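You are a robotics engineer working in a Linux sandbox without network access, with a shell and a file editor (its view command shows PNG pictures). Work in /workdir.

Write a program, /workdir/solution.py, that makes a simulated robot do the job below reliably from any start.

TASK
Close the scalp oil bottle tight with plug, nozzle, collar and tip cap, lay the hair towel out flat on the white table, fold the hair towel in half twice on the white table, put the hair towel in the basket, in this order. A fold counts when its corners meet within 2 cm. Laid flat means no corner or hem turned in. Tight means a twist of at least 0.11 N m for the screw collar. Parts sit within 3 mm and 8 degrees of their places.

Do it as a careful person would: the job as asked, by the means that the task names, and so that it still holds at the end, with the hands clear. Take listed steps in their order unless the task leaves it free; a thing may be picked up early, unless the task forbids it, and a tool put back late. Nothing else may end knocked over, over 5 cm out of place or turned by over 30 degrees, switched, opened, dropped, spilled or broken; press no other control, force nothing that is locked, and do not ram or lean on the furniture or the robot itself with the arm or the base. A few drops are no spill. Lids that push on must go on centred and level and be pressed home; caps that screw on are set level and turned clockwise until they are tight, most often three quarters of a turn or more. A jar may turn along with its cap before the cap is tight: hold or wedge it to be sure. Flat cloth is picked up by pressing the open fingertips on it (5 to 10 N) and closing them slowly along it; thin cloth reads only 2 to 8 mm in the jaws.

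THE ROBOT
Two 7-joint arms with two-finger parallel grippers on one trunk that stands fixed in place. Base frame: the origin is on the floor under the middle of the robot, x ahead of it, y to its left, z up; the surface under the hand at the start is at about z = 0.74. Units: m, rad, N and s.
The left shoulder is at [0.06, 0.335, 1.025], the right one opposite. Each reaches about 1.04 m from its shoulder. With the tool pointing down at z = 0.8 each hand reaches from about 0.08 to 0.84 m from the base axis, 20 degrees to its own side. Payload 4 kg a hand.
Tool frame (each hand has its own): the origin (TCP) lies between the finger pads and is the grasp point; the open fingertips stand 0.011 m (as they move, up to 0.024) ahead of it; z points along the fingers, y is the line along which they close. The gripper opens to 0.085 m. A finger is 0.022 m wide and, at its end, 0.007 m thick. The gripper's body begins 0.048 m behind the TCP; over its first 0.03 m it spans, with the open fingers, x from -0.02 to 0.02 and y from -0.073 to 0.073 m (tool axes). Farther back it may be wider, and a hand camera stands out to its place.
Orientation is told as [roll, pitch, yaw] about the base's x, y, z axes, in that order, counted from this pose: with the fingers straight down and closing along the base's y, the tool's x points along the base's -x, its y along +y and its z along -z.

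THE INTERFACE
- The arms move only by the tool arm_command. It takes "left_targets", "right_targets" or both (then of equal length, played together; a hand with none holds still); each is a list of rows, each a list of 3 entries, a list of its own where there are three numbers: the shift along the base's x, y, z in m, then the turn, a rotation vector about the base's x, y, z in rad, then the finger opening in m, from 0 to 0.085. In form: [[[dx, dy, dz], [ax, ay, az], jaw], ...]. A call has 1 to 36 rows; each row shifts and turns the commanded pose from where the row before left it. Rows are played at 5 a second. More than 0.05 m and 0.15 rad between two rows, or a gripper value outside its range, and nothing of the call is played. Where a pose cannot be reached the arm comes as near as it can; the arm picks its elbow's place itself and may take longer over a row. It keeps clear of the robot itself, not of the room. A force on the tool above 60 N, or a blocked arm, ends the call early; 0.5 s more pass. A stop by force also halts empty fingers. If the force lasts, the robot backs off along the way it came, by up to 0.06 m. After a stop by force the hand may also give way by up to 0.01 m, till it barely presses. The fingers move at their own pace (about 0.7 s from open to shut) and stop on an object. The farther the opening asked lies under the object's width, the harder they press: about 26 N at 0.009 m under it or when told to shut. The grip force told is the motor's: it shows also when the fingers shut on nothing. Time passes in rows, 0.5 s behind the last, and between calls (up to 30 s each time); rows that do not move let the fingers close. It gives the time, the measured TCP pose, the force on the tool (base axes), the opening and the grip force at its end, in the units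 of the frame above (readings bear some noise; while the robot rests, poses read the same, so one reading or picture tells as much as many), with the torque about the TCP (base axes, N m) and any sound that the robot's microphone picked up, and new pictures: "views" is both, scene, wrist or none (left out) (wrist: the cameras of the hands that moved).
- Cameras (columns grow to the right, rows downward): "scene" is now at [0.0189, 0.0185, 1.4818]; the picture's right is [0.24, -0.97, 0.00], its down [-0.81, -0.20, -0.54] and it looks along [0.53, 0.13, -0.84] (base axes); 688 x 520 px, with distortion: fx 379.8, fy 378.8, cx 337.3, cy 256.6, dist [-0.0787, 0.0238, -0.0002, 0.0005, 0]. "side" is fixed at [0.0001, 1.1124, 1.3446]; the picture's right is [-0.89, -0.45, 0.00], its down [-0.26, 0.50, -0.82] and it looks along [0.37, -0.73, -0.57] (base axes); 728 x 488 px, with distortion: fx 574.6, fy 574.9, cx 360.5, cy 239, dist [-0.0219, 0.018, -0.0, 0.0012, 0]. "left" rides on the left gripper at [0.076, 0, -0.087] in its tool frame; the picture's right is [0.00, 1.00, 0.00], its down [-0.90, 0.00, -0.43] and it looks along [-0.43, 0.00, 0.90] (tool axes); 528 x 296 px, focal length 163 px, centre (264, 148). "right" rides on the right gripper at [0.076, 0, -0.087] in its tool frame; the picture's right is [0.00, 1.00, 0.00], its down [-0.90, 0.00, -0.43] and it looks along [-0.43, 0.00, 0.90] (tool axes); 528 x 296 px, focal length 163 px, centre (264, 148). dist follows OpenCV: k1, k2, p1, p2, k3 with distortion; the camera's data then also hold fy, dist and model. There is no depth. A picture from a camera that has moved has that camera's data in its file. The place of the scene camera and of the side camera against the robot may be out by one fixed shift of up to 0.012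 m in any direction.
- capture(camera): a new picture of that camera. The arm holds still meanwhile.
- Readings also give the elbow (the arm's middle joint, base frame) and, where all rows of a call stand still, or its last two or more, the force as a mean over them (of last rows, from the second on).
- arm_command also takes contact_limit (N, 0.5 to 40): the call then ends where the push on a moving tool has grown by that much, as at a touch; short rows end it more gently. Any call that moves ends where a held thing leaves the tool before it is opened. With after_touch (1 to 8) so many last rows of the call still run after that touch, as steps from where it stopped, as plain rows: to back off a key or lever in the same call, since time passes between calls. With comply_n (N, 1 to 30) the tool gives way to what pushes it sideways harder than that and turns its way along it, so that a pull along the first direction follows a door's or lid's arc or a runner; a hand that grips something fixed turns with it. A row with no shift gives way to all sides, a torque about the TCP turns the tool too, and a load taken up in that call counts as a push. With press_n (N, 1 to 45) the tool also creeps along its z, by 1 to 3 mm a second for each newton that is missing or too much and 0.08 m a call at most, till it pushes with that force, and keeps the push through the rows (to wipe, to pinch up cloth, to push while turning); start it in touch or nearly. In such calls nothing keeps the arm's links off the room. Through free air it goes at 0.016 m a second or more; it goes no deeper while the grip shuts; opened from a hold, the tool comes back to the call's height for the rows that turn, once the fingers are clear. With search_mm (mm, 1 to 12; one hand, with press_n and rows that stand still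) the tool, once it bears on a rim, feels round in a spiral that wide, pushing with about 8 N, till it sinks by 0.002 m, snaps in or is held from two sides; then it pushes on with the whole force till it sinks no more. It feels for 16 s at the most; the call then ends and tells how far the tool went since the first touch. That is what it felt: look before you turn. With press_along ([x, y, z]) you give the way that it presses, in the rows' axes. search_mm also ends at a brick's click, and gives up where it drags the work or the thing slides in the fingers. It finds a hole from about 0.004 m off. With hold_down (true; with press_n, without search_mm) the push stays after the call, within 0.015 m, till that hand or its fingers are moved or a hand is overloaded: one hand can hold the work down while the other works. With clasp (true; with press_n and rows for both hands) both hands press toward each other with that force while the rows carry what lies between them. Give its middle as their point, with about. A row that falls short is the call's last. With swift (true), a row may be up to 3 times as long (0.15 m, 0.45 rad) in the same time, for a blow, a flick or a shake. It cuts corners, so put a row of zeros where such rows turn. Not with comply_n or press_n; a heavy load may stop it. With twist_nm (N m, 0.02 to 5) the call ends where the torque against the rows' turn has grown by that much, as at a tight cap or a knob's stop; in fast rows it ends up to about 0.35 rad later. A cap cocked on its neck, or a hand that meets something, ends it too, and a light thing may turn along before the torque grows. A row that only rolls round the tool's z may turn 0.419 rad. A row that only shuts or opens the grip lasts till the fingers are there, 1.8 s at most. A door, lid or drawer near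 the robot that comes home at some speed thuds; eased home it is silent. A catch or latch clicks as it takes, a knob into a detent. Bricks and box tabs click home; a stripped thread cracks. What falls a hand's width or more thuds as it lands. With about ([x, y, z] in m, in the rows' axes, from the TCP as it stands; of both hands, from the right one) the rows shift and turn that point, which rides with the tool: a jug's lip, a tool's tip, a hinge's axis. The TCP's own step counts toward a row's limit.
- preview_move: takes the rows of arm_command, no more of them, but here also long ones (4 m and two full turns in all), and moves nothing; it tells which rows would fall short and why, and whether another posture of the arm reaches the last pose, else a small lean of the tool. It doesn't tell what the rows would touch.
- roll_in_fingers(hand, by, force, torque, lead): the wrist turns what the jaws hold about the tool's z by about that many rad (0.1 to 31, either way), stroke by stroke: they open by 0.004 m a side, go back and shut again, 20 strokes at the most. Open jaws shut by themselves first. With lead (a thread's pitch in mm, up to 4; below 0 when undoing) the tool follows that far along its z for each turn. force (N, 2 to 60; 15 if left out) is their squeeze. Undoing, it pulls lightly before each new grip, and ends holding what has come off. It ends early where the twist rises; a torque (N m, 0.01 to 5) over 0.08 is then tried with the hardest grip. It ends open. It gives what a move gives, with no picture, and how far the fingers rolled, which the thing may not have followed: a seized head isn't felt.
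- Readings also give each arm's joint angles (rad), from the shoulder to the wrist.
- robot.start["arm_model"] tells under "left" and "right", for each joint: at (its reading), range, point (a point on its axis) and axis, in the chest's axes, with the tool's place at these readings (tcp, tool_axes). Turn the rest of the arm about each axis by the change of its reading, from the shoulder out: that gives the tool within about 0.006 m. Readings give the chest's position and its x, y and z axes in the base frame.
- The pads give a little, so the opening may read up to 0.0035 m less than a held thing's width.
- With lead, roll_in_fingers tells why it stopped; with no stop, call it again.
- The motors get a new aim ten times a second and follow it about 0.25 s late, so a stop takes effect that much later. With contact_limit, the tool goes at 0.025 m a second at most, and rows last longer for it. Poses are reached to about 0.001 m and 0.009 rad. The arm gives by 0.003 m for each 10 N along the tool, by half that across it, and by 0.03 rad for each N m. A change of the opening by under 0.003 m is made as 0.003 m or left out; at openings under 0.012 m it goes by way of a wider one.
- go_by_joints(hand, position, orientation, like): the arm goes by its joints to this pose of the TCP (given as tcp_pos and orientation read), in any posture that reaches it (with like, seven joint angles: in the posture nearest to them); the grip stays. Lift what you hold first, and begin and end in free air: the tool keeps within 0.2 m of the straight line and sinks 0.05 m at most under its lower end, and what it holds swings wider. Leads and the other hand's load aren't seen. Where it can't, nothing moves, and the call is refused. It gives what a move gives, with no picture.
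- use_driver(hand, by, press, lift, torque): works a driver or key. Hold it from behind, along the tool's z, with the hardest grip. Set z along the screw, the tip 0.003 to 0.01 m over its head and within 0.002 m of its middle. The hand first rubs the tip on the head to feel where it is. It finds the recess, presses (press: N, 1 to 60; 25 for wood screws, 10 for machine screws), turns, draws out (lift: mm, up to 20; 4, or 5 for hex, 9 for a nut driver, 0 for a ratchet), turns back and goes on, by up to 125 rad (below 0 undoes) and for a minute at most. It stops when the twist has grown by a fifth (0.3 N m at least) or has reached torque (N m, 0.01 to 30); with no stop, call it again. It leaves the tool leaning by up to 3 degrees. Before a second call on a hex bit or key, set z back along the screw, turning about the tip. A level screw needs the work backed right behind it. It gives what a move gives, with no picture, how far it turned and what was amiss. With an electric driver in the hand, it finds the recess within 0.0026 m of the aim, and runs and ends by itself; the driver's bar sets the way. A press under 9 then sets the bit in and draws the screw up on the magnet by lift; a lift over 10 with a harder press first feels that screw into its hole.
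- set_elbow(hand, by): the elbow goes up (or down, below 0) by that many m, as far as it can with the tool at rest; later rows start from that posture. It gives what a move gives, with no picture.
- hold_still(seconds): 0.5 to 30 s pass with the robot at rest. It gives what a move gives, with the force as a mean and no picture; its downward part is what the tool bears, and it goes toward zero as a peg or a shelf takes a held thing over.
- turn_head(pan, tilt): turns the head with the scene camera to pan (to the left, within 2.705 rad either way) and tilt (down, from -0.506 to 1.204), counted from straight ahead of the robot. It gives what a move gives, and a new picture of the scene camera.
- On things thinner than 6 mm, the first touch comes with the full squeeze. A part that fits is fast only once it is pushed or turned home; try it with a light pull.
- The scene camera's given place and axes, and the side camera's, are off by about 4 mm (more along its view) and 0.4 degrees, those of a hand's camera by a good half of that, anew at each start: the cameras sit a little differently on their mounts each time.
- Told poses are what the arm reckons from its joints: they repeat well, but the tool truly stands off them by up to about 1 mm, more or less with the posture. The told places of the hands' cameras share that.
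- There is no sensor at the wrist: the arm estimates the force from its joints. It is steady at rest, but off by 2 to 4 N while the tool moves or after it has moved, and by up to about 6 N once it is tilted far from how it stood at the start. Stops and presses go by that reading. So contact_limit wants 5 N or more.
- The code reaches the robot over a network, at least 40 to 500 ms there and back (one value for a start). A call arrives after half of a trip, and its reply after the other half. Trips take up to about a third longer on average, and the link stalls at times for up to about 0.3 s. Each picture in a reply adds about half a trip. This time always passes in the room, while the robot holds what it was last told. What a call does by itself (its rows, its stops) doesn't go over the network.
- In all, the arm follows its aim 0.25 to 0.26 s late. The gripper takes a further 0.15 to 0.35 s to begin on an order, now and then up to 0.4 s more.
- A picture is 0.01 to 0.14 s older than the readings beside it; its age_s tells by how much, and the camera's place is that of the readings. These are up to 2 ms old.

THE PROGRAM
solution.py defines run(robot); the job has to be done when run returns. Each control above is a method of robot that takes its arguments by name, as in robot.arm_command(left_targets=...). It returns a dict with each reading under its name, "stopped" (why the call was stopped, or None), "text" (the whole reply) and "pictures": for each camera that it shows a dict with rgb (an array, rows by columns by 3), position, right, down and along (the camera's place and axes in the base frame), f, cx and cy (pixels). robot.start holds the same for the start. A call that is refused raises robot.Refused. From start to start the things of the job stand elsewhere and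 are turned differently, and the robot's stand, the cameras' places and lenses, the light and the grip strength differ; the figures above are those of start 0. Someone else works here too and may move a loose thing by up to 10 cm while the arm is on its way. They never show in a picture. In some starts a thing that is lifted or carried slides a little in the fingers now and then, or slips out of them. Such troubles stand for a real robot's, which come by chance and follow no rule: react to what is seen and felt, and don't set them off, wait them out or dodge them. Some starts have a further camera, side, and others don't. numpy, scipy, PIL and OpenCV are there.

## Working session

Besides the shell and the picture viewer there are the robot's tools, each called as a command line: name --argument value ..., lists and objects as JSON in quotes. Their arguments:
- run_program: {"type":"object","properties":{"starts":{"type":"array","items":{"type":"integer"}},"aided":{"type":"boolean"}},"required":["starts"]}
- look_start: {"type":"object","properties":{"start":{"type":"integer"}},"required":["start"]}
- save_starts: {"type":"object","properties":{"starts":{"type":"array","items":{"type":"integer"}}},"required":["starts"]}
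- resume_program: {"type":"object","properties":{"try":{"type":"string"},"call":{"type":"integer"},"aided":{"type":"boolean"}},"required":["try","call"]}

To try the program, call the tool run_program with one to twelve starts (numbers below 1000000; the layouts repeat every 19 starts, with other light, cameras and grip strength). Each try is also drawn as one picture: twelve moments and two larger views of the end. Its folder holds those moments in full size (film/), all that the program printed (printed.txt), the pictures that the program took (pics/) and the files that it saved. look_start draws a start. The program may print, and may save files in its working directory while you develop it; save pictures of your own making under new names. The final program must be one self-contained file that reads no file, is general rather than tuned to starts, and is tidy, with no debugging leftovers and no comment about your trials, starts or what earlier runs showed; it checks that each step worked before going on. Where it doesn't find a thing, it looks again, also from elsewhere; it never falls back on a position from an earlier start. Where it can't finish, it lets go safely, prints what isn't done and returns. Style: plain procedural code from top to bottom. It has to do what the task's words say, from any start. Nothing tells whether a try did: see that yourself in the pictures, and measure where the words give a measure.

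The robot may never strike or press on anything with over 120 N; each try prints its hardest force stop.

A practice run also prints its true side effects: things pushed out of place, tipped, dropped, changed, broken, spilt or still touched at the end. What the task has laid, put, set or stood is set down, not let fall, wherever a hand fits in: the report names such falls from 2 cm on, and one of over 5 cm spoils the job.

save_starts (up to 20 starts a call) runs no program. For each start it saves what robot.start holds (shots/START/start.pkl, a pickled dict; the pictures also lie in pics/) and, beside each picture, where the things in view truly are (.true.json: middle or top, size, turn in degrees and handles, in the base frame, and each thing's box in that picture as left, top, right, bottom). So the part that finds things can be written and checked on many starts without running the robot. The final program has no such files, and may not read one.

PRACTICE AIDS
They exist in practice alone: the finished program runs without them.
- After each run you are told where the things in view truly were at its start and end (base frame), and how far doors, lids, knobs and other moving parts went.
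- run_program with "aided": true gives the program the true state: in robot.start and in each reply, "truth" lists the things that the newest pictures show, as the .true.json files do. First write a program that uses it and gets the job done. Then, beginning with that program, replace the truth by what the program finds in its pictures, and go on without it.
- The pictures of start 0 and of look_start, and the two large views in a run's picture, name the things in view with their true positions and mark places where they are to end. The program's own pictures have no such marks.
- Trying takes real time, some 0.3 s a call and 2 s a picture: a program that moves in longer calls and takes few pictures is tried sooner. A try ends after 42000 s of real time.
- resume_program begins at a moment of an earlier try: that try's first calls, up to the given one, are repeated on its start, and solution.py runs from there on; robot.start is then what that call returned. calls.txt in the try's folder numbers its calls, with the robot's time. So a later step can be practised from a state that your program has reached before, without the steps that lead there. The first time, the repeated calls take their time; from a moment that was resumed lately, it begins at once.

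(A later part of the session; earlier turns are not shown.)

```bash
cd /workdir && cat dev/base.py && cat dev/towel.py
```

```text
import time
import cv2
import numpy as np
from scipy import ndimage, optimize
from scipy.spatial.transform import Rotation

HANDS = ("left", "right")
SHOULDER = {"left": np.array([0.06, 0.335, 1.025]), "right": np.array([0.06, -0.335, 1.025])}
DOWN = np.diag([-1.0, 1.0, -1.0])
OPEN = 0.085

now = {}
jaws = {"left": OPEN, "right": OPEN}


def rot(vector):
    return Rotation.from_rotvec(vector).as_matrix()


def unit(vector):
    return np.asarray(vector, float) / (np.linalg.norm(vector) + 1e-12)


def heading(vector):
    return float(np.arctan2(vector[1], vector[0]))


def toward(angle):
    return np.array([np.cos(angle), np.sin(angle)])


def nearest_turn(angle, wanted, period=2 * np.pi):
    return angle + period * np.round((wanted - angle) / period)


def note(reply):
    now.update({key: value for key, value in reply.items() if key != "pictures"})
    return reply


def tcp(hand):
    return np.array(now[hand + "_tcp_pos"], float)


def width(hand):
    return now[hand + "_width"]


def tool_axes(pose):
    """A pose is x, y, z, the yaw of the upright tool, and its lean about the base's x and y."""
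    return rot([pose[4], pose[5], 0]) @ rot([0, 0, pose[3]]) @ DOWN


def pose_of(hand):
    axes = Rotation.from_euler("xyz", now[hand + "_orientation"]).as_matrix() @ DOWN
    lean = np.cross([0, 0, -1], axes[:, 2])
    lean = unit(lean) * np.arctan2(np.linalg.norm(lean), -axes[2, 2])
    wound = now[hand + "_joint angles"][6] * (-1 if hand == "left" else 1)
    yaw = nearest_turn(heading(-(rot(-lean) @ axes)[:, 0]), easy_yaw(hand, tcp(hand)) + wound)
    return np.array([*tcp(hand), yaw, lean[0], lean[1]])


def easy_yaw(hand, place):
    """The yaw at which the last joint stands in the middle of its range."""
    return heading(np.asarray(place[:2]) - SHOULDER[hand][:2]) - np.pi


def reachable(hand, pose):
    upper, fore, wrist = 0.421, 0.314, 0.31
    fingers = tool_axes(pose)[:, 2]
    line = pose[:3] - wrist * fingers - SHOULDER[hand]
    span = np.linalg.norm(line)
    if not 0.28 < span < 0.712:
        return False
    line /= span
    along = (upper ** 2 - fore ** 2 + span ** 2) / (2 * span)
    elbow = along * line + np.sqrt(upper ** 2 - along ** 2) * unit(np.array([0, 0, 1]) - line[2] * line)
    return (span * line - elbow) @ fingers / fore > np.cos(1.8)


def pose_at(hand, place, yaw=None):
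    """The pose at a place, leaning from or to the shoulder no more than the reach asks for."""
    out = toward(easy_yaw(hand, place) + np.pi)
    yaw = easy_yaw(hand, place) if yaw is None else yaw
    way = 1 if np.linalg.norm(np.add(place, [0, 0, 0.31]) - SHOULDER[hand]) > 0.28 else -1
    for angle in way * np.arange(0, 1.6, 0.02):
        pose = np.array([*place, yaw, angle * out[1], -angle * out[0]])
        if reachable(hand, pose):
            break
    return pose


def row(first, second, jaw):
    turn = Rotation.from_matrix(tool_axes(second) @ tool_axes(first).T).as_rotvec()
    return [(second - first)[:3].tolist(), turn.tolist(), float(jaw)]


def still(jaw, count=1):
    return [[[0, 0, 0], [0, 0, 0], float(jaw)] for _ in range(count)]


def play(robot, rows, **options):
    count = len(next(iter(rows.values())))
    for first in range(0, count, 36):
        part = {hand + "_targets": own[first:first + 36] for hand, own in rows.items()}
        reply = note(robot.arm_command(**part, **options))
        for hand, own in rows.items():
            jaws[hand] = own[first:first + 36][-1][2]
        if reply["stopped"]:
            break
    return reply


def travel(robot, paths, step=0.045, jaw=None, **options):
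    """Takes each hand through its list of poses; the hands pass their n-th poses together."""
    at = {hand: pose_of(hand) for hand in paths}
    rows = {hand: [] for hand in paths}
    for leg in zip(*paths.values()):
        goals = dict(zip(paths, leg))
        need = max(max(np.linalg.norm(goals[h][:3] - at[h][:3]) / step,
                       np.linalg.norm(goals[h][3:] - at[h][3:]) / 0.135) for h in paths)
        for hand in paths:
            poses = np.linspace(at[hand], goals[hand], max(1, int(np.ceil(need))) + 1)
            rows[hand] += [row(a, b, jaws[hand] if jaw is None else jaw) for a, b in zip(poses, poses[1:])]
        at = goals
    return play(robot, rows, **options)


def move(robot, hand, *poses, **options):
    return travel(robot, {hand: poses}, **options)


def straighten(robot, hand, pose):
    """Takes a free hand to a pose with the elbow over the line from shoulder to wrist, if the arm is twisted."""
    if abs(now[hand + "_joint angles"][2]) < 1.2 and now[hand + "_joint angles"][1] > -0.2:
        return
    way = -1 if hand == "left" else 1
    easy = easy_yaw(hand, pose)
    like = [way * (easy + np.pi), 0.4, 0.0, 1.4, 0.0, 1.35, way * (pose[3] - easy)]
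    orientation = Rotation.from_matrix(tool_axes(pose) @ DOWN).as_euler("xyz")
    try:
        note(robot.go_by_joints(hand=hand, position=pose[:3].tolist(), orientation=orientation.tolist(), like=like))
        log("straightened", hand, now[hand + "_joint angles"], *brief(now))
    except robot.Refused as refusal:
        print("The", hand, "arm keeps its posture:", refusal)


def shifted(pose, dx=0.0, dy=0.0, dz=0.0):
    return pose + np.array([dx, dy, dz, 0, 0, 0])


def begin(robot):
    note(robot.start)
    for hand in HANDS:
        jaws[hand] = 0.0 if now[hand + "_finger_force"] > 3 else min(OPEN, width(hand))


def truth(name):
    for t in now["truth"]:
        if t["name"] == name:
            return t


def brief(reply):
    return [l[:160] for l in reply["text"].split("\n") if not any(l.startswith(k) for k in ("clock", "left_", "right_", "chest", "head", "left joints", "right joints"))]


def show(tag, hand):
    print(tag, "t", now["clock"], "r", round(time.time() - T0), hand[0], pose_of(hand).round(3).tolist(), "F", now[hand + "_force"], "w", now[hand + "_width"], now[hand + "_finger_force"], *brief(now), flush=True)

T0 = time.time()

TABLE = 0.74
LONG, SHORT = 0.45, 0.30
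SLANT = np.arctan2(SHORT, LONG)
CELL = 0.002


def across(vector):
    return np.array([-vector[1], vector[0]])


def plan(picture, middle, z, size=0.8, cell=CELL):
    """A square of a level plane: its points and the tones that a picture shows there."""
    steps = np.arange(-size / 2, size / 2, cell)
    xy = np.stack(np.meshgrid(middle[0] + steps, middle[1] + steps, indexing="ij"), -1)
    return xy, tones(sample(picture, np.dstack([xy, np.full(xy.shape[:2], z)])))


def teal(tone):
    return (tone[..., 1] < -0.2) & (tone[..., 2] - tone[..., 1] > 0.2)


def towel_outline(picture, middle, z, size=0.8):
    """The towel's outline, anticlockwise with a point every 2 mm, or None."""
    xy, tone = plan(picture, middle, z, size)
    mask = cv2.morphologyEx(teal(tone).astype(np.uint8), cv2.MORPH_OPEN, np.ones((3, 3)))
    mask = cv2.morphologyEx(mask, cv2.MORPH_CLOSE, cv2.getStructuringElement(cv2.MORPH_ELLIPSE, (9, 9)))
    found = cv2.findContours(mask, cv2.RETR_EXTERNAL, cv2.CHAIN_APPROX_NONE)[0]
    best = max(found, key=cv2.contourArea, default=None)
    if best is None or cv2.contourArea(best) * CELL ** 2 < 0.008:
        return None
    line = ndimage.gaussian_filter1d(xy[best[:, 0, 1], best[:, 0, 0]], 1.5, axis=0, mode="wrap")
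    if cv2.contourArea(line.astype(np.float32), True) < 0:
        line = line[::-1]
    run = np.r_[0, np.cumsum(np.linalg.norm(np.diff(line, axis=0), axis=1))]
    return np.stack([np.interp(np.arange(0, run[-1], CELL), run, line[:, i]) for i in range(2)], 1)


def tips_of(outline, span=0.045):
    """The outline's tips: index, place, inner angle and the heading into the cloth."""
    count = int(span / CELL)
    onward, back = np.roll(outline, -count, 0) - outline, np.roll(outline, count, 0) - outline
    start = np.arctan2(onward[:, 1], onward[:, 0])
    angle = (np.arctan2(back[:, 1], back[:, 0]) - start) % (2 * np.pi)
    least = (angle == ndimage.minimum_filter1d(angle, 2 * count, mode="wrap")) & (angle < 2.3)
    return [{"at": i, "xy": outline[i], "angle": angle[i], "into": start[i] + angle[i] / 2} for i in np.flatnonzero(least)]


def straight_hems(outline):
    """The hems that run straight from tip to tip, the cleanest first."""
    hems = []
    for first, second in itertools.permutations(tips_of(outline), 2):
        chord = second["xy"] - first["xy"]
        inward, span = across(unit(chord)), np.linalg.norm(chord)
        between = np.roll(outline, -first["at"], 0)[:(second["at"] - first["at"]) % len(outline) + 1]
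        bulge = np.abs((between - first["xy"]) @ inward).max()
        blunt = [abs(tip["angle"] - 1.62) for tip in (first, second)]
        length, leg = (SHORT, LONG) if span < 0.34 else (LONG, SHORT)
        flaw = abs(span - length + 0.01) + bulge + 0.03 * sum(blunt)
        if bulge < 0.04 and min(blunt) < 0.45 and ((outline - first["xy"]) @ inward).max() > 0.72 * leg:
            hems.append({"tips": (first, second), "body": heading(inward), "leg": leg, "flaw": flaw, "clean": flaw < 0.05 and max(blunt) < 0.45})
    return sorted(hems, key=lambda hem: hem["flaw"])


def rectangle(outline):
    """The rectangle that fits an outline: middle, unit vector along x-most sides, size along and across, worst gap."""
    corners = cv2.boxPoints(cv2.minAreaRect(outline.astype(np.float32))).astype(float)
    sides = np.roll(corners, -1, 0) - corners
    along = unit(max(sides, key=lambda side: unit(side)[0]))
    for _ in range(2):
        local = outline @ np.array([along, across(along)]).T
        low, high = local.min(0), local.max(0)
        side = np.argmin(np.hstack([local - low, high - local]), 1)
        inner = np.abs(local - (low + high) / 2) < (high - low) / 2 - 0.02
        own = [local[(side == k) & inner[:, 1 - k % 2]] for k in range(4)]
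        if min(map(len, own)) < 10:
            return outline.mean(0), along, high - low, 1.0
        lean = np.mean([np.polyfit(own[k][:, 1 - k % 2], own[k][:, k % 2], 1)[0] * (1 if k % 2 else -1) for k in range(4)])
        edges = np.array([np.median(own[k][:, k % 2]) for k in range(4)])
        middle = (edges[:2] + edges[2:]) / 2 @ np.array([along, across(along)])
        along = toward(heading(along) + lean)
    size = edges[2:] - edges[:2]
    local = (outline - middle) @ np.array([along, across(along)]).T
    gap = np.abs((np.abs(local) - size / 2).max(1)).max()
    return middle, along, size, gap


def lies_flat(outline):
    middle, along, size, gap = rectangle(outline)
    corners = [middle + a * size[0] / 2 * along + b * size[1] / 2 * across(along) for a in (-1, 1) for b in (-1, 1)]
    missing = max(np.linalg.norm(outline - corner, axis=1).min() for corner in corners)
    log("flat?", size.round(3), round(gap, 4), round(missing, 4))
    return gap < 0.014 and missing < 0.014 and np.abs(size - [LONG, SHORT]).max() < 0.025


def aside(hand):
    return pose_at(hand, (0.46, place["towel"][1] + (0.36 if hand == "left" else -0.36), 1.02))


def raised(hand):
    here = pose_of(hand)
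    return pose_at(hand, (*here[:2], max(here[2], 0.93)), here[3])


def look_at_towel(robot, middle, z=TABLE + 0.006, height=1.12):
    above = pose_at("left", (*(middle + [0, 0.02]), height), -np.pi / 2)
    paths = {"left": [raised("left"), above], "right": [raised("right"), aside("right")]}
    reply = travel(robot, paths, jaw=OPEN, views="wrist")
    outline = towel_outline(reply["pictures"]["left"], middle, z)
    seen(outline, reply["pictures"]["left"], middle, z)
    for hand, path in paths.items():
        straighten(robot, hand, path[-1])
    return outline


def spun(vector, angle):
    return rot([0, 0, angle])[:2, :2] @ vector


def grip_yaws(grips, ends, turn):
    """For each hand the yaw that closes the fingers as wanted, suits its wrist and keeps its camera off the other hand."""
    def cost(yaws):
        strain, spots = 0, []
        for (hand, (xy, _)), yaw in zip(grips.items(), yaws):
            strain += max(abs(yaw - easy_yaw(hand, xy)), abs(yaw + turn - easy_yaw(hand, ends[hand]))) ** 3
            spots.append(np.array([xy, xy - 0.076 * toward(yaw)]))
        gap = np.linalg.norm(spots[0][:, None] - spots[-1], axis=2).min() if len(spots) > 1 else 1
        return strain + 1000 * max(0, 0.13 - gap)

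    choices = [[nearest_turn(closing - np.pi / 2, -np.pi, np.pi) + k * np.pi for k in (-1, 0, 1)] for _, closing in grips.values()]
    return dict(zip(grips, min(itertools.product(*choices), key=cost)))


def pinch(robot, poses, jaw, press):
    """Presses the open fingertips on the cloth and closes them along it."""
    travel(robot, {hand: [shifted(pose, dz=0.16), shifted(pose, dz=0.06)] for hand, pose in poses.items()}, jaw=jaw)
    travel(robot, {hand: [pose] for hand, pose in poses.items()}, step=0.02)
    gaps = [jaw] * 6 + list(np.linspace(jaw, 0.028, 5)[1:]) + [0]
    for _ in range(4):
        if not play(robot, {hand: [still(gap)[0] for gap in gaps] for hand in poses}, press_n=press)["stopped"]:
            break
        log("pinch stopped", now["stopped"])
        gaps = [gap for gap in gaps if gap < max(map(width, poses))]
    for hand in poses:
        show("pinched", hand)


def holds(hand):
    return not jaws[hand] and width(hand) > 0.0015


def carry(robot, hold, stations, **options):
    """Takes the hands that hold the towel through stations of their middle: place, height over the table and turn."""
    paths = {hand: [pose_at(hand, (*(xy + spun(arm, turn)), TABLE + z), yaw + turn) for xy, z, turn in stations]
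             for hand, (arm, yaw) in hold.items()}
    reply = travel(robot, paths, **options)
    log("carry", *brief(reply), [(pose_of(hand).round(3).tolist(), width(hand), np.round(now[hand + '_joint angles'], 1).tolist()) for hand in hold])
    return not reply["stopped"] and all(map(holds, hold))


def let_go(robot, hands, jaw=0.058):
    play(robot, {hand: still(jaw) for hand in hands})
    travel(robot, {hand: [shifted(pose_of(hand), dz=0.1)] for hand in hands}, step=0.03)


def take_hold(robot, grips, end, turn=0.0, layers=1, wider=0.0):
    """Pinches the towel at grips, each a place and a closing heading, to carry it to end and turn it on the way.

    Gives each hand's offset from the middle of the grips and its yaw, as they are to be there, or None."""
    middle = np.mean([xy for xy, _ in grips.values()], 0)
    arms = {hand: spun(xy - middle + wider / 2 * unit(xy - middle), turn) for hand, (xy, _) in grips.items()}
    yaws = grip_yaws(grips, {hand: end + arm for hand, arm in arms.items()}, turn)
    jaw, press, height, least = (0.058, 8, 0.031, 0.0015) if layers == 1 else (0.066, 11, 0.037, 0.006)
    pinch(robot, {hand: pose_at(hand, (*xy, TABLE + height), yaws[hand]) for hand, (xy, _) in grips.items()}, jaw, press)
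    hold = {hand: (arm, yaws[hand] + turn) for hand, arm in arms.items()}
    if min(map(width, grips)) > least and carry(robot, hold, [(middle, 0.055, -turn)], step=0.02):
        return hold
    log("MISSED")
    let_go(robot, grips)
    return None


def take_up(robot, grips, body, trail, start, leg, rise=0.5, layers=1, wider=0.0):
    """Lifts the towel until it hangs over start, leg long. The cloth that lay toward the heading body is turned to trail."""
    middle = np.mean([xy for xy, _ in grips.values()], 0)
    turn = nearest_turn(trail - body, 0)
    hold = take_hold(robot, grips, start, turn, layers, wider)
    if hold is None:
        return None
    over, top = middle + rise * leg * toward(body), leg + 0.04
    if carry(robot, hold, [(over, top, -turn), ((over + start) / 2, top, -turn / 2), (start, top, 0)], step=0.03):
        play(robot, {hand: still(0, 4) for hand in grips}, views="scene")
        corners("hang")
        return hold
    return recover(robot)


def recover(robot):
    """Lays the towel back on the table after a hand has lost it."""
    log("RECOVER")
    hand = next(filter(holds, HANDS), None)
    free = [other for other in HANDS if other != hand]
    play(robot, {other: still(OPEN) for other in free})
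    travel(robot, {other: [raised(other), aside(other)] for other in free})
    if hand:
        way = toward(SLANT if hand == "left" else -SLANT)
        hold = {hand: (np.zeros(2), pose_of(hand)[3])}
        carry(robot, hold, [(tcp(hand)[:2], 0.4, 0), (place["towel"] - 0.2 * way, 0.54, 0)], step=0.03)
        carry(robot, hold, [(place["towel"] + 0.225 * way, 0.035, 0)], step=0.02)
        let_go(robot, [hand])


def touch_down(leg, drag):
    """The way that sets a hanging cloth's tail down: each station's distance from where the tail is to end, and its height."""
    return [(-drag - 0.02, leg + 0.025), (0.015 - drag, leg - 0.012), (0.04, leg - 0.03)]


def full_lay(leg, drag, low=0.035):
    return touch_down(leg, drag) + [(leg - 0.075, low + 0.055), (leg - 0.025, low + 0.01), (leg, low)]


def follow(robot, hold, tail, trail, way, **options):
    return carry(robot, hold, [(tail - gone * toward(trail), z, 0) for gone, z in way], step=0.015, **options)


def relay(robot, grips, body, tail, trail, way, rise=0.5, wider=0.0, layers=1):
    """Takes the towel up and trails it out along a way, so that its tail lies at tail, toward the heading trail."""
    hold = take_up(robot, grips, body, trail, tail - way[0][0] * toward(trail), way[0][1] - 0.025, rise, layers, wider)
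    if hold is None:
        return False
    if not follow(robot, hold, tail, trail, way):
        recover(robot)
        return False
    let_go(robot, grips)
    return True


def at_tip(tip, depth=0.042):
    return tip["xy"] + depth * toward(tip["into"]), tip["into"] + np.pi / 2


def on_hem(tip, other, body, depth):
    if tip["angle"] < 1.2:
        return at_tip(tip)
    return tip["xy"] + depth * toward(body) + 0.025 * unit(other["xy"] - tip["xy"]), body


def lay_by_hem(robot, hem, depth):
    trail = hem["trail"]
    pair = hem["tips"][::-1] if trail == np.pi else hem["tips"]
    grips = {"left": on_hem(*pair, hem["body"], depth), "right": on_hem(*pair[::-1], hem["body"], depth)}
    tail = place["towel"] + (hem["leg"] / 2 - 0.005) * toward(trail)
    return relay(robot, grips, hem["body"], tail, trail, full_lay(hem["leg"] - 0.03, 0.015), wider=0.0 if hem["clean"] else 0.01)


def flatten(robot):
    middle = place["towel"]
    looked, last, misses = place["heap"], None, 0
    for _ in range(V["actions"]):
        outline = look_at_towel(robot, looked)
        looked = middle
        if lies_flat(outline):
            return outline
        tips = tips_of(outline)
        ends = max(itertools.combinations(tips, 2), key=lambda pair: np.linalg.norm(pair[0]["xy"] - pair[1]["xy"]), default=None)
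        hems = straight_hems(outline) if cv2.contourArea(outline.astype(np.float32)) > 0.27 * LONG * SHORT else []
        for hem in hems:
            hem["trail"] = -np.pi / 2 if hem["leg"] == SHORT else 0.0 if np.cos(hem["body"]) > 0 else np.pi
        hems = [hem for hem in hems if np.cos(hem["body"] - hem["trail"]) > 0 and (hem["clean"] or (hem["trail"] == 0 and hem["flaw"] < 0.14))]
        if hems and last != "tip" and misses < 3:
            hem = min(hems, key=lambda hem: hem["flaw"] + 0.05 * (not hem["clean"]) + 0.04 * (hem["trail"] == last))
            step = hem["trail"]
            log("ACTION hem", round(step, 1), hem["clean"], round(hem["flaw"], 3), [round(float(tip["angle"]), 2) for tip in hem["tips"]])
            done = lay_by_hem(robot, hem, V["depth"] + 0.005 * misses)
        elif ends and last != "diagonal" and misses < 2 and np.linalg.norm(ends[0]["xy"] - ends[1]["xy"]) > 0.48:
            pair = sorted(ends, key=lambda tip: -tip["xy"] @ toward(1.0))
            line = pair[0]["xy"] - pair[1]["xy"]
            step, trail = "diagonal", SLANT + np.pi / 2
            log("ACTION", step)
            done = relay(robot, dict(zip(HANDS, map(at_tip, pair))), heading(across(line)), middle + 0.25 * toward(trail), trail, full_lay(0.25, 0),
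                         rise=0, wider=np.clip(0.545 - np.linalg.norm(line), 0, 0.04))
        else:
            tips.sort(key=lambda tip: -np.linalg.norm(tip["xy"] - outline.mean(0)))
            tip = min(tips, key=lambda tip: tip["xy"] @ toward(SLANT)) if last == "tip" and not misses else tips[misses % len(tips)]
            step = "tip"
            log("ACTION", step)
            done = relay(robot, {"left": at_tip(tip)}, tip["into"], middle - 0.245 * toward(SLANT), SLANT + np.pi, full_lay(0.47, 0.055), rise=0.2)
        last, misses = (step, 0) if done else (last, misses + 1)
    return None


def tail_seen(robot, hold, trail):
    c = corners("tail")
    return c[np.argsort(c[:, 2])][:2, :2]


def double_over(robot, grips, body, tail, leg, half, short, shift, layers):
    """Takes the towel up by an edge, lays half of it down and brings that edge back over the opposite one."""
    trail = nearest_turn(body + np.pi, 0)
    trail = nearest_turn(0, trail, np.pi / 2)
    ahead = toward(trail)
    hold = take_up(robot, grips, body, trail + np.pi, tail + 0.05 * ahead, leg, 0.5, layers)
    if hold is None:
        return False
    rest = leg - half
    way = touch_down(leg, 0.03) + [(half + 0.012, rest), (half - 0.35 * rest, 0.97 * rest)]
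    if not follow(robot, hold, tail, trail, way, views="both"):
        recover(robot)
        return False
    c = tail_seen(robot, hold, trail)
    if layers == 1:
        end = c.mean(0)
        turn = nearest_turn(heading(c[0] - c[1]) - trail - np.pi / 2, 0, np.pi)
    else:
        end = tail + ahead * ((c @ ahead).max() - tail @ ahead)
        turn = 0
    ahead = toward(trail + turn)
    end = end - short * ahead + shift * across(ahead)
    low = 0.035 + 0.01 * (2 * layers - 1)
    log("AIM", end.round(4), round(turn, 3))
    if not carry(robot, hold, [(end - 0.22 * rest * ahead, low + 0.55 * (rest - low), turn), (end - 0.06 * rest * ahead, low + 0.2 * (rest - low), turn), (end, low, turn)], step=0.012, views="both"):
        recover(robot)
        return False
    corners("placed")
    let_go(robot, grips)
    return True


def fold_over(robot, grips, body, length, depth, short, shift, layers):
    """Pinches a hem, depth inside it, and carries it over to the opposite one, which lies length away."""
    middle, ahead = np.mean([xy for xy, _ in grips.values()], 0), toward(body)
    half, last, low = length / 2 - depth, length - depth - short, 0.026 + 0.017 * layers
    hold = take_hold(robot, grips, middle + last * ahead, layers=layers)
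    if hold is None:
        return False
    way = [(0.25 * half, 0.05 + 0.2 * half), (half, half - 0.005), (last - 0.042, low + 0.047), (last - 0.012, low + 0.012), (last, low)]
    stations = [(middle + gone * ahead + gone / last * shift * across(ahead), z, 0) for gone, z in way]
    if not carry(robot, hold, stations, step=0.015, views="both"):
        recover(robot)
        return False
    corners("placed")
    let_go(robot, grips)
    return True


def fold_once(robot, outline):
    middle, along, size, _ = rectangle(outline)
    line = middle + (size[0] / 2 - V["depth"]) * along
    grips = {hand: (line + sign * (size[1] / 2 - 0.025) * across(along), heading(along)) for hand, sign in zip(HANDS, (1, -1))}
    if V["kind"] == "lay":
        return double_over(robot, grips, heading(-along), place["towel"] + [0.035, -0.02], LONG - 0.03, LONG / 2, V["short1"] - 0.01, -V["shift"], 1)
    return fold_over(robot, grips, heading(-along), size[0], V["depth"], V["short1"], -V["shift"], 1)


def fold_twice(robot, outline):
    middle, along, size, _ = rectangle(outline)
    side = across(along) * (1 if V["kind"] == "lay" else -1)
    depth = V["depth2"] + V["shift"] / 4
    line = middle + (size[1] / 2 - depth) * side
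    grips = {hand: (line + sign * (size[0] / 2 - 0.028) * along, heading(side)) for hand, sign in zip(HANDS, (1, -1))}
    if V["kind"] == "lay":
        return double_over(robot, grips, heading(-side), place["towel"] + [-0.075, 0.115], SHORT - 0.025, SHORT / 2 + 0.005, V["short2"], 0, 2)
    return fold_over(robot, grips, heading(-side), size[1], depth, V["short2"], 0, 2)


def stow(robot, outline):
    middle, along, size, _ = rectangle(outline)
    inward = across(along)
    nose = middle - size[1] / 2 * inward

    def clamp(xy, z, way, lean=0.78):
        return np.array([*xy, z, heading(way) - 1.5 * np.pi, lean * way[1], -lean * way[0]])

    move(robot, "right", clamp(nose - 0.06 * inward, 0.93, inward), clamp(nose - 0.03 * inward, 0.83, inward), jaw=0.07)
    move(robot, "right", clamp(nose - 0.005 * inward, 0.786, inward), clamp(nose + V["nose"] * inward, 0.786, inward), step=0.012)
    play(robot, {"right": still(0.05) + still(0.03) + still(0)}, views="scene")
    show("clamped", "right")
    corners("clamped")
    basket, way = place["basket"], toward(np.pi / 2)
    high = V["high"]
    stations = [(nose + V["nose"] * inward, 0.8, inward), (basket + 0.17 * way, high, way), (basket + 0.07 * way, high, way)]
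    move(robot, "right", *[clamp(*station) for station in stations], step=0.015, views="scene")
    corners("over rim")
    stations = [(basket - 0.03 * way, 0.83, way), (basket - 0.06 * way, 0.8, way)]
    move(robot, "right", *[clamp(*station) for station in stations], step=0.012, views="scene")
    show("in basket", "right")
    corners("in basket")
    play(robot, {"right": still(0.045)})
    move(robot, "right", clamp(basket - 0.09 * way, 0.835, way), clamp(basket - 0.1 * way, 0.93, way), step=0.015)
    show("left basket", "right")
```

```bash
cd /workdir && cat dev/r1.py dev/dbg.py dev/see.py dev/ids.py; cat tools/looks.py
```

```text
def run(robot):
    begin(robot)
    sid = start_id(robot)
    k = [0, 1, 2, 3, 4, 5, 6, 7, 10, 14, 15, 17].index(sid)
    V.update(actions=9, depth=[0.013, 0.019, 0.025][k % 3], depth2=[0.015, 0.024][k % 2], kind="lay" if k in (3, 4, 8, 9) else "over", short1=[0.045, 0.06][k // 2 % 2],
             shift=[0.0, 0.015, 0.015, 0.008][k % 4], short2=[0.05, 0.07][k // 6], nose=0.022, high=[0.84, 0.88][k // 3 % 2])
    log("START", sid, V)
    heap = np.array(truth("hair towel")["centre"][:2])
    T = heap + [0.136, 0.008]
    place.update(towel=T + [-0.095, -0.033], heap=heap, basket=np.array(truth("basket")["centre"][:2]))
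    for hand in HANDS:
        straighten(robot, hand, aside(hand))
    outline = flatten(robot)
    if outline is None:
        return
    log("FLAT", now["clock"])
    if not fold_once(robot, outline):
        return
    outline = look_at_towel(robot, place["towel"] - [0.09, 0.0], TABLE + 0.012, 1.05)
    log("FOLD1", now["clock"])
    if not fold_twice(robot, outline):
        return
    outline = look_at_towel(robot, place["towel"] + [-0.09, 0.06], TABLE + 0.022, 1.0)
    log("FOLD2", now["clock"])
    move(robot, "left", aside("left"))
    stow(robot, outline)
    log("STOWED", now["clock"])
    move(robot, "right", pose_at("right", (*place["basket"], 1.0), -np.pi), jaw=OPEN, views="both")
    corners("END")

import itertools
place = {}
V = {}
LOG = open("log.txt", "w")


def log(*what):
    print(*what, file=LOG, flush=True)


def show(tag, hand):
    log(tag, "t", now["clock"], "r", round(time.time() - T0), hand[0], pose_of(hand).round(3).tolist(), "F", now[hand + "_force"], "w", now[hand + "_width"], now[hand + "_finger_force"], *brief(now))


def corners(tag):
    t = now.get("truth") and truth("hair towel")
    log("  ", tag, now["clock"], t and (np.array(t["own_corners"]) * 1000).round().astype(int).tolist(), t and t["lies_open"])
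    return t and np.array(t["own_corners"])


count = [0]


def seen(outline, picture, middle, z):
    count[0] += 1
    steps = np.arange(-0.4, 0.4, CELL)
    xy = np.stack(np.meshgrid(middle[0] - steps, middle[1] - steps, indexing="ij"), -1)
    im = np.nan_to_num(sample(picture, np.dstack([xy, np.full(xy.shape[:2], z)]))).astype(np.uint8)[..., ::-1].copy()
    px = lambda p: tuple(int(round(v)) for v in ((middle - p[:2] + 0.4) / CELL)[::-1])
    c = corners("look %d" % count[0])
    if outline is not None:
        for tip in tips_of(outline):
            cv2.circle(im, px(tip["xy"]), 4, (0, 0, 255), 1)
        m, a, s, g = rectangle(outline)
        log("   rect", m.round(4), round(heading(a), 3), s.round(4), round(g, 4), "tips", [(t["xy"].round(3).tolist(), round(float(t["angle"]), 2)) for t in tips_of(outline)], "hems", [(round(h["body"], 1), round(float(h["flaw"]), 3)) for h in straight_hems(outline)])
    if c is not None:
        for p in c:
            cv2.circle(im, px(p), 2, (255, 0, 255), -1)
    cv2.imwrite("look%02d.png" % count[0], im)

def sample(picture, points):
    """The colours that a picture shows at points of the base frame; NaN where it doesn't show them."""
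    seen = (points - picture["position"]) @ np.array([picture["right"], picture["down"], picture["along"]]).T
    depth = np.where(seen[..., 2] > 0.01, seen[..., 2], np.nan)
    x, y = seen[..., 0] / depth, seen[..., 1] / depth
    k1, k2 = picture.get("dist", (0, 0))[:2]
    bend = 1 + k1 * (x * x + y * y) + k2 * (x * x + y * y) ** 2
    at = [picture["cy"] + picture.get("fy", picture["f"]) * y * bend - 0.5, picture["cx"] + picture["f"] * x * bend - 0.5]
    at = np.nan_to_num(at, nan=-9)
    return np.stack([ndimage.map_coordinates(picture["rgb"][..., i], at, float, order=1, cval=np.nan) for i in range(3)], -1)


def tones(rgb):
    """Lightness, redness and blueness, as logarithms."""
    red, green, blue = np.moveaxis(np.log(rgb + 12.0), -1, 0)
    return np.stack([green, red - green, blue - green], -1)


def rings(picture, xy, z, radii):
    """The tones on rings round a place: radius by angle."""
    around = toward(np.linspace(0, 2 * np.pi, 48, endpoint=False)).T
    points = np.asarray(xy) + radii[:, None, None] * around
    return tones(sample(picture, np.dstack([points, np.full(points.shape[:2], z)])))


def round_middle(picture, xy, z, radius):
    """The middle of a round thing seen from above, near xy, and the share of its edges that run round it."""
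    radii = np.arange(0.45 * radius, radius + 0.003, 0.0005)

    def edges(at):
        return np.nan_to_num(np.diff(rings(picture, at, z, radii), axis=0)) * [0.5, 1, 1]

    def blur(at):
        return -np.sum(edges(at).mean(axis=1) ** 2)

    steps = np.arange(-0.008, 0.0081, 0.002)
    first = min((xy + [dx, dy] for dx in steps for dy in steps), key=blur)
    simplex = first + np.array([[0, 0], [0.001, 0], [0, 0.001]])
    best = optimize.minimize(blur, first, method="Nelder-Mead", options={"initial_simplex": simplex, "xatol": 2e-5})
    return best.x, -best.fun / (np.sum((edges(best.x) ** 2).mean(axis=1)) + 1e-9)
IDS = {0: [0.4956, 0.5236], 1: [0.4213, 0.3453], 2: [0.3773, 0.4407], 3: [0.5092, 0.4599], 4: [0.4589, 0.5895], 5: [0.4398, 0.6105], 6: [0.3798, 0.4988], 7: [0.424, 0.4887], 8: [0.4046, 0.463], 9: [0.5095, 0.5709], 10: [0.1635, 0.6577], 11: [0.4874, 0.4708], 12: [0.441, 0.4458], 13: [0.3964, 0.4852], 14: [0.4388, 0.6112], 15: [0.3373, 0.4843], 16: [0.3942, 0.4878], 17: [0.4633, 0.5011], 18: [0.4355, 0.4515]}

def start_id(robot):
    p = np.array(robot.start["left_tcp_pos"][:2])
    return min(IDS, key=lambda i: np.linalg.norm(p - IDS[i]))
import sys,glob,cv2,numpy as np
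run=sys.argv[1]; starts=sys.argv[2].split(','); size=int(sys.argv[3]) if len(sys.argv)>3 else 260
rows=[]
for s in starts:
    fs=sorted(glob.glob(f'runs/{run}_start{s}/look*.png'))
    ims=[cv2.resize(cv2.imread(f),(size,size),interpolation=cv2.INTER_AREA) for f in fs]
    if ims: cv2.putText(ims[0],s,(5,20),0,.7,(0,255,255),2)
    rows.append(ims)
n=max(map(len,rows))
im=np.vstack([np.hstack(r+[np.zeros((size,size,3),np.uint8)]*(n-len(r))) for r in rows])
cv2.imwrite('v/a.png',im)
```

```bash
cd /workdir && python3 tools/looks.py 029 0,1,2,3,4,5 200 && cp v/a.png v/b1.png && python3 tools/looks.py 029 6,7,10,14,15,17 200 && cp v/a.png v/b2.png; for k in 0 1 2 3 4 5 6 7 10 14 15 17; do echo "== $k"; grep -h "ACTION\|MISSED\|RECOVER\|FLAT\|FOLD\|STOW" runs/029_start$k/log.txt | cut -c1-50 | tr '\n' ';'; echo; done
```

```text
== 0
ACTION tip;ACTION diagonal;ACTION tip;ACTION diagonal;ACTION hem 0.0 False 0.119 [1.75, 0.27];ACTION diagonal;ACTION hem 0.0 True 0.041 [1.67, 1.51];ACTION hem 3.1 True 0.012 [1.63, 1.65];ACTION hem 0.0 True 0.011 [1.68, 1.69];
== 1
ACTION tip;ACTION diagonal;ACTION hem 0.0 False 0.098 [1.74, 1.0];ACTION hem -1.6 True 0.023 [1.7, 1.66];ACTION hem 0.0 True 0.013 [1.6, 1.66];FLAT 212.0;MISSED;
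== 2
ACTION tip;ACTION diagonal;ACTION hem 0.0 False 0.083 [1.67, 0.73];ACTION hem -1.6 True 0.027 [1.79, 1.72];ACTION hem 0.0 True 0.018 [1.56, 1.71];ACTION hem -1.6 True 0.018 [1.7, 1.59];ACTION diagonal;ACTION hem 0.0 False 0.059 [1.61, 0.64];ACTION hem -1.6 True 0.019 [1.68, 1.73];
== 3
ACTION tip;ACTION diagonal;ACTION hem 0.0 False 0.077 [1.71, 0.84];ACTION hem -1.6 True 0.031 [1.92, 1.76];ACTION hem 0.0 True 0.01 [1.61, 1.69];ACTION hem 3.1 True 0.011 [1.66, 1.65];ACTION hem 0.0 True 0.008 [1.7, 1.63];FLAT 268.7;MISSED;
== 4
ACTION tip;ACTION diagonal;ACTION hem 0.0 False 0.124 [1.75, 1.45];ACTION diagonal;ACTION hem 0.0 False 0.066 [1.67, 0.8];ACTION hem -1.6 True 0.03 [1.78, 1.69];ACTION hem 0.0 True 0.032 [1.45, 1.65];ACTION hem 3.1 True 0.006 [1.63, 1.63];ACTION hem 0.0 True 0.013 [1.63, 1.72];
== 5
ACTION tip;ACTION diagonal;ACTION hem 0.0 False 0.116 [1.71, 0.62];ACTION hem -1.6 True 0.024 [1.8, 1.65];MISSED;ACTION hem -1.6 True 0.02 [1.71, 1.65];MISSED;ACTION hem -1.6 True 0.027 [1.81, 1.67];ACTION hem 3.1 True 0.033 [1.7, 1.67];MISSED;ACTION hem 3.1 True 0.026 [1.73, 1.7];MISSED;ACTION hem 3.1 True 0.026 [1.7, 1.74];MISSED;
== 6
ACTION tip;ACTION diagonal;ACTION hem 0.0 False 0.071 [1.65, 0.57];ACTION hem -1.6 True 0.028 [1.78, 1.72];FLAT 150.2;MISSED;
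== 7
ACTION tip;ACTION diagonal;ACTION tip;ACTION diagonal;ACTION hem 0.0 False 0.085 [1.7, 0.87];ACTION hem -1.6 True 0.019 [1.77, 1.63];FLAT 221.6;FOLD1 250.4;FOLD2 280.7;STOWED 307.3;
== 10
ACTION tip;ACTION diagonal;ACTION hem 0.0 False 0.082 [1.76, 0.77];ACTION hem -1.6 True 0.027 [1.78, 1.71];ACTION hem 0.0 True 0.016 [1.59, 1.69];ACTION hem 3.1 True 0.014 [1.68, 1.69];MISSED;ACTION hem 3.1 True 0.024 [1.66, 1.58];MISSED;ACTION hem 3.1 True 0.041 [1.71, 1.33];ACTION hem 0.0 True 0.011 [1.63, 1.7];
== 14
ACTION tip;RECOVER;ACTION tip;ACTION diagonal;ACTION tip;ACTION diagonal;ACTION tip;ACTION diagonal;ACTION hem 0.0 False 0.061 [1.64, 0.77];ACTION hem -1.6 True 0.037 [1.7, 1.68];MISSED;
== 15
ACTION tip;ACTION diagonal;ACTION hem 0.0 False 0.101 [1.73, 0.92];ACTION hem -1.6 True 0.024 [1.74, 1.72];MISSED;ACTION hem -1.6 True 0.02 [1.67, 1.68];MISSED;ACTION hem -1.6 True 0.041 [1.59, 1.7];MISSED;ACTION tip;ACTION diagonal;MISSED;ACTION diagonal;
== 17
ACTION tip;ACTION diagonal;ACTION tip;MISSED;ACTION hem -1.6 True 0.019 [1.64, 1.7];
```

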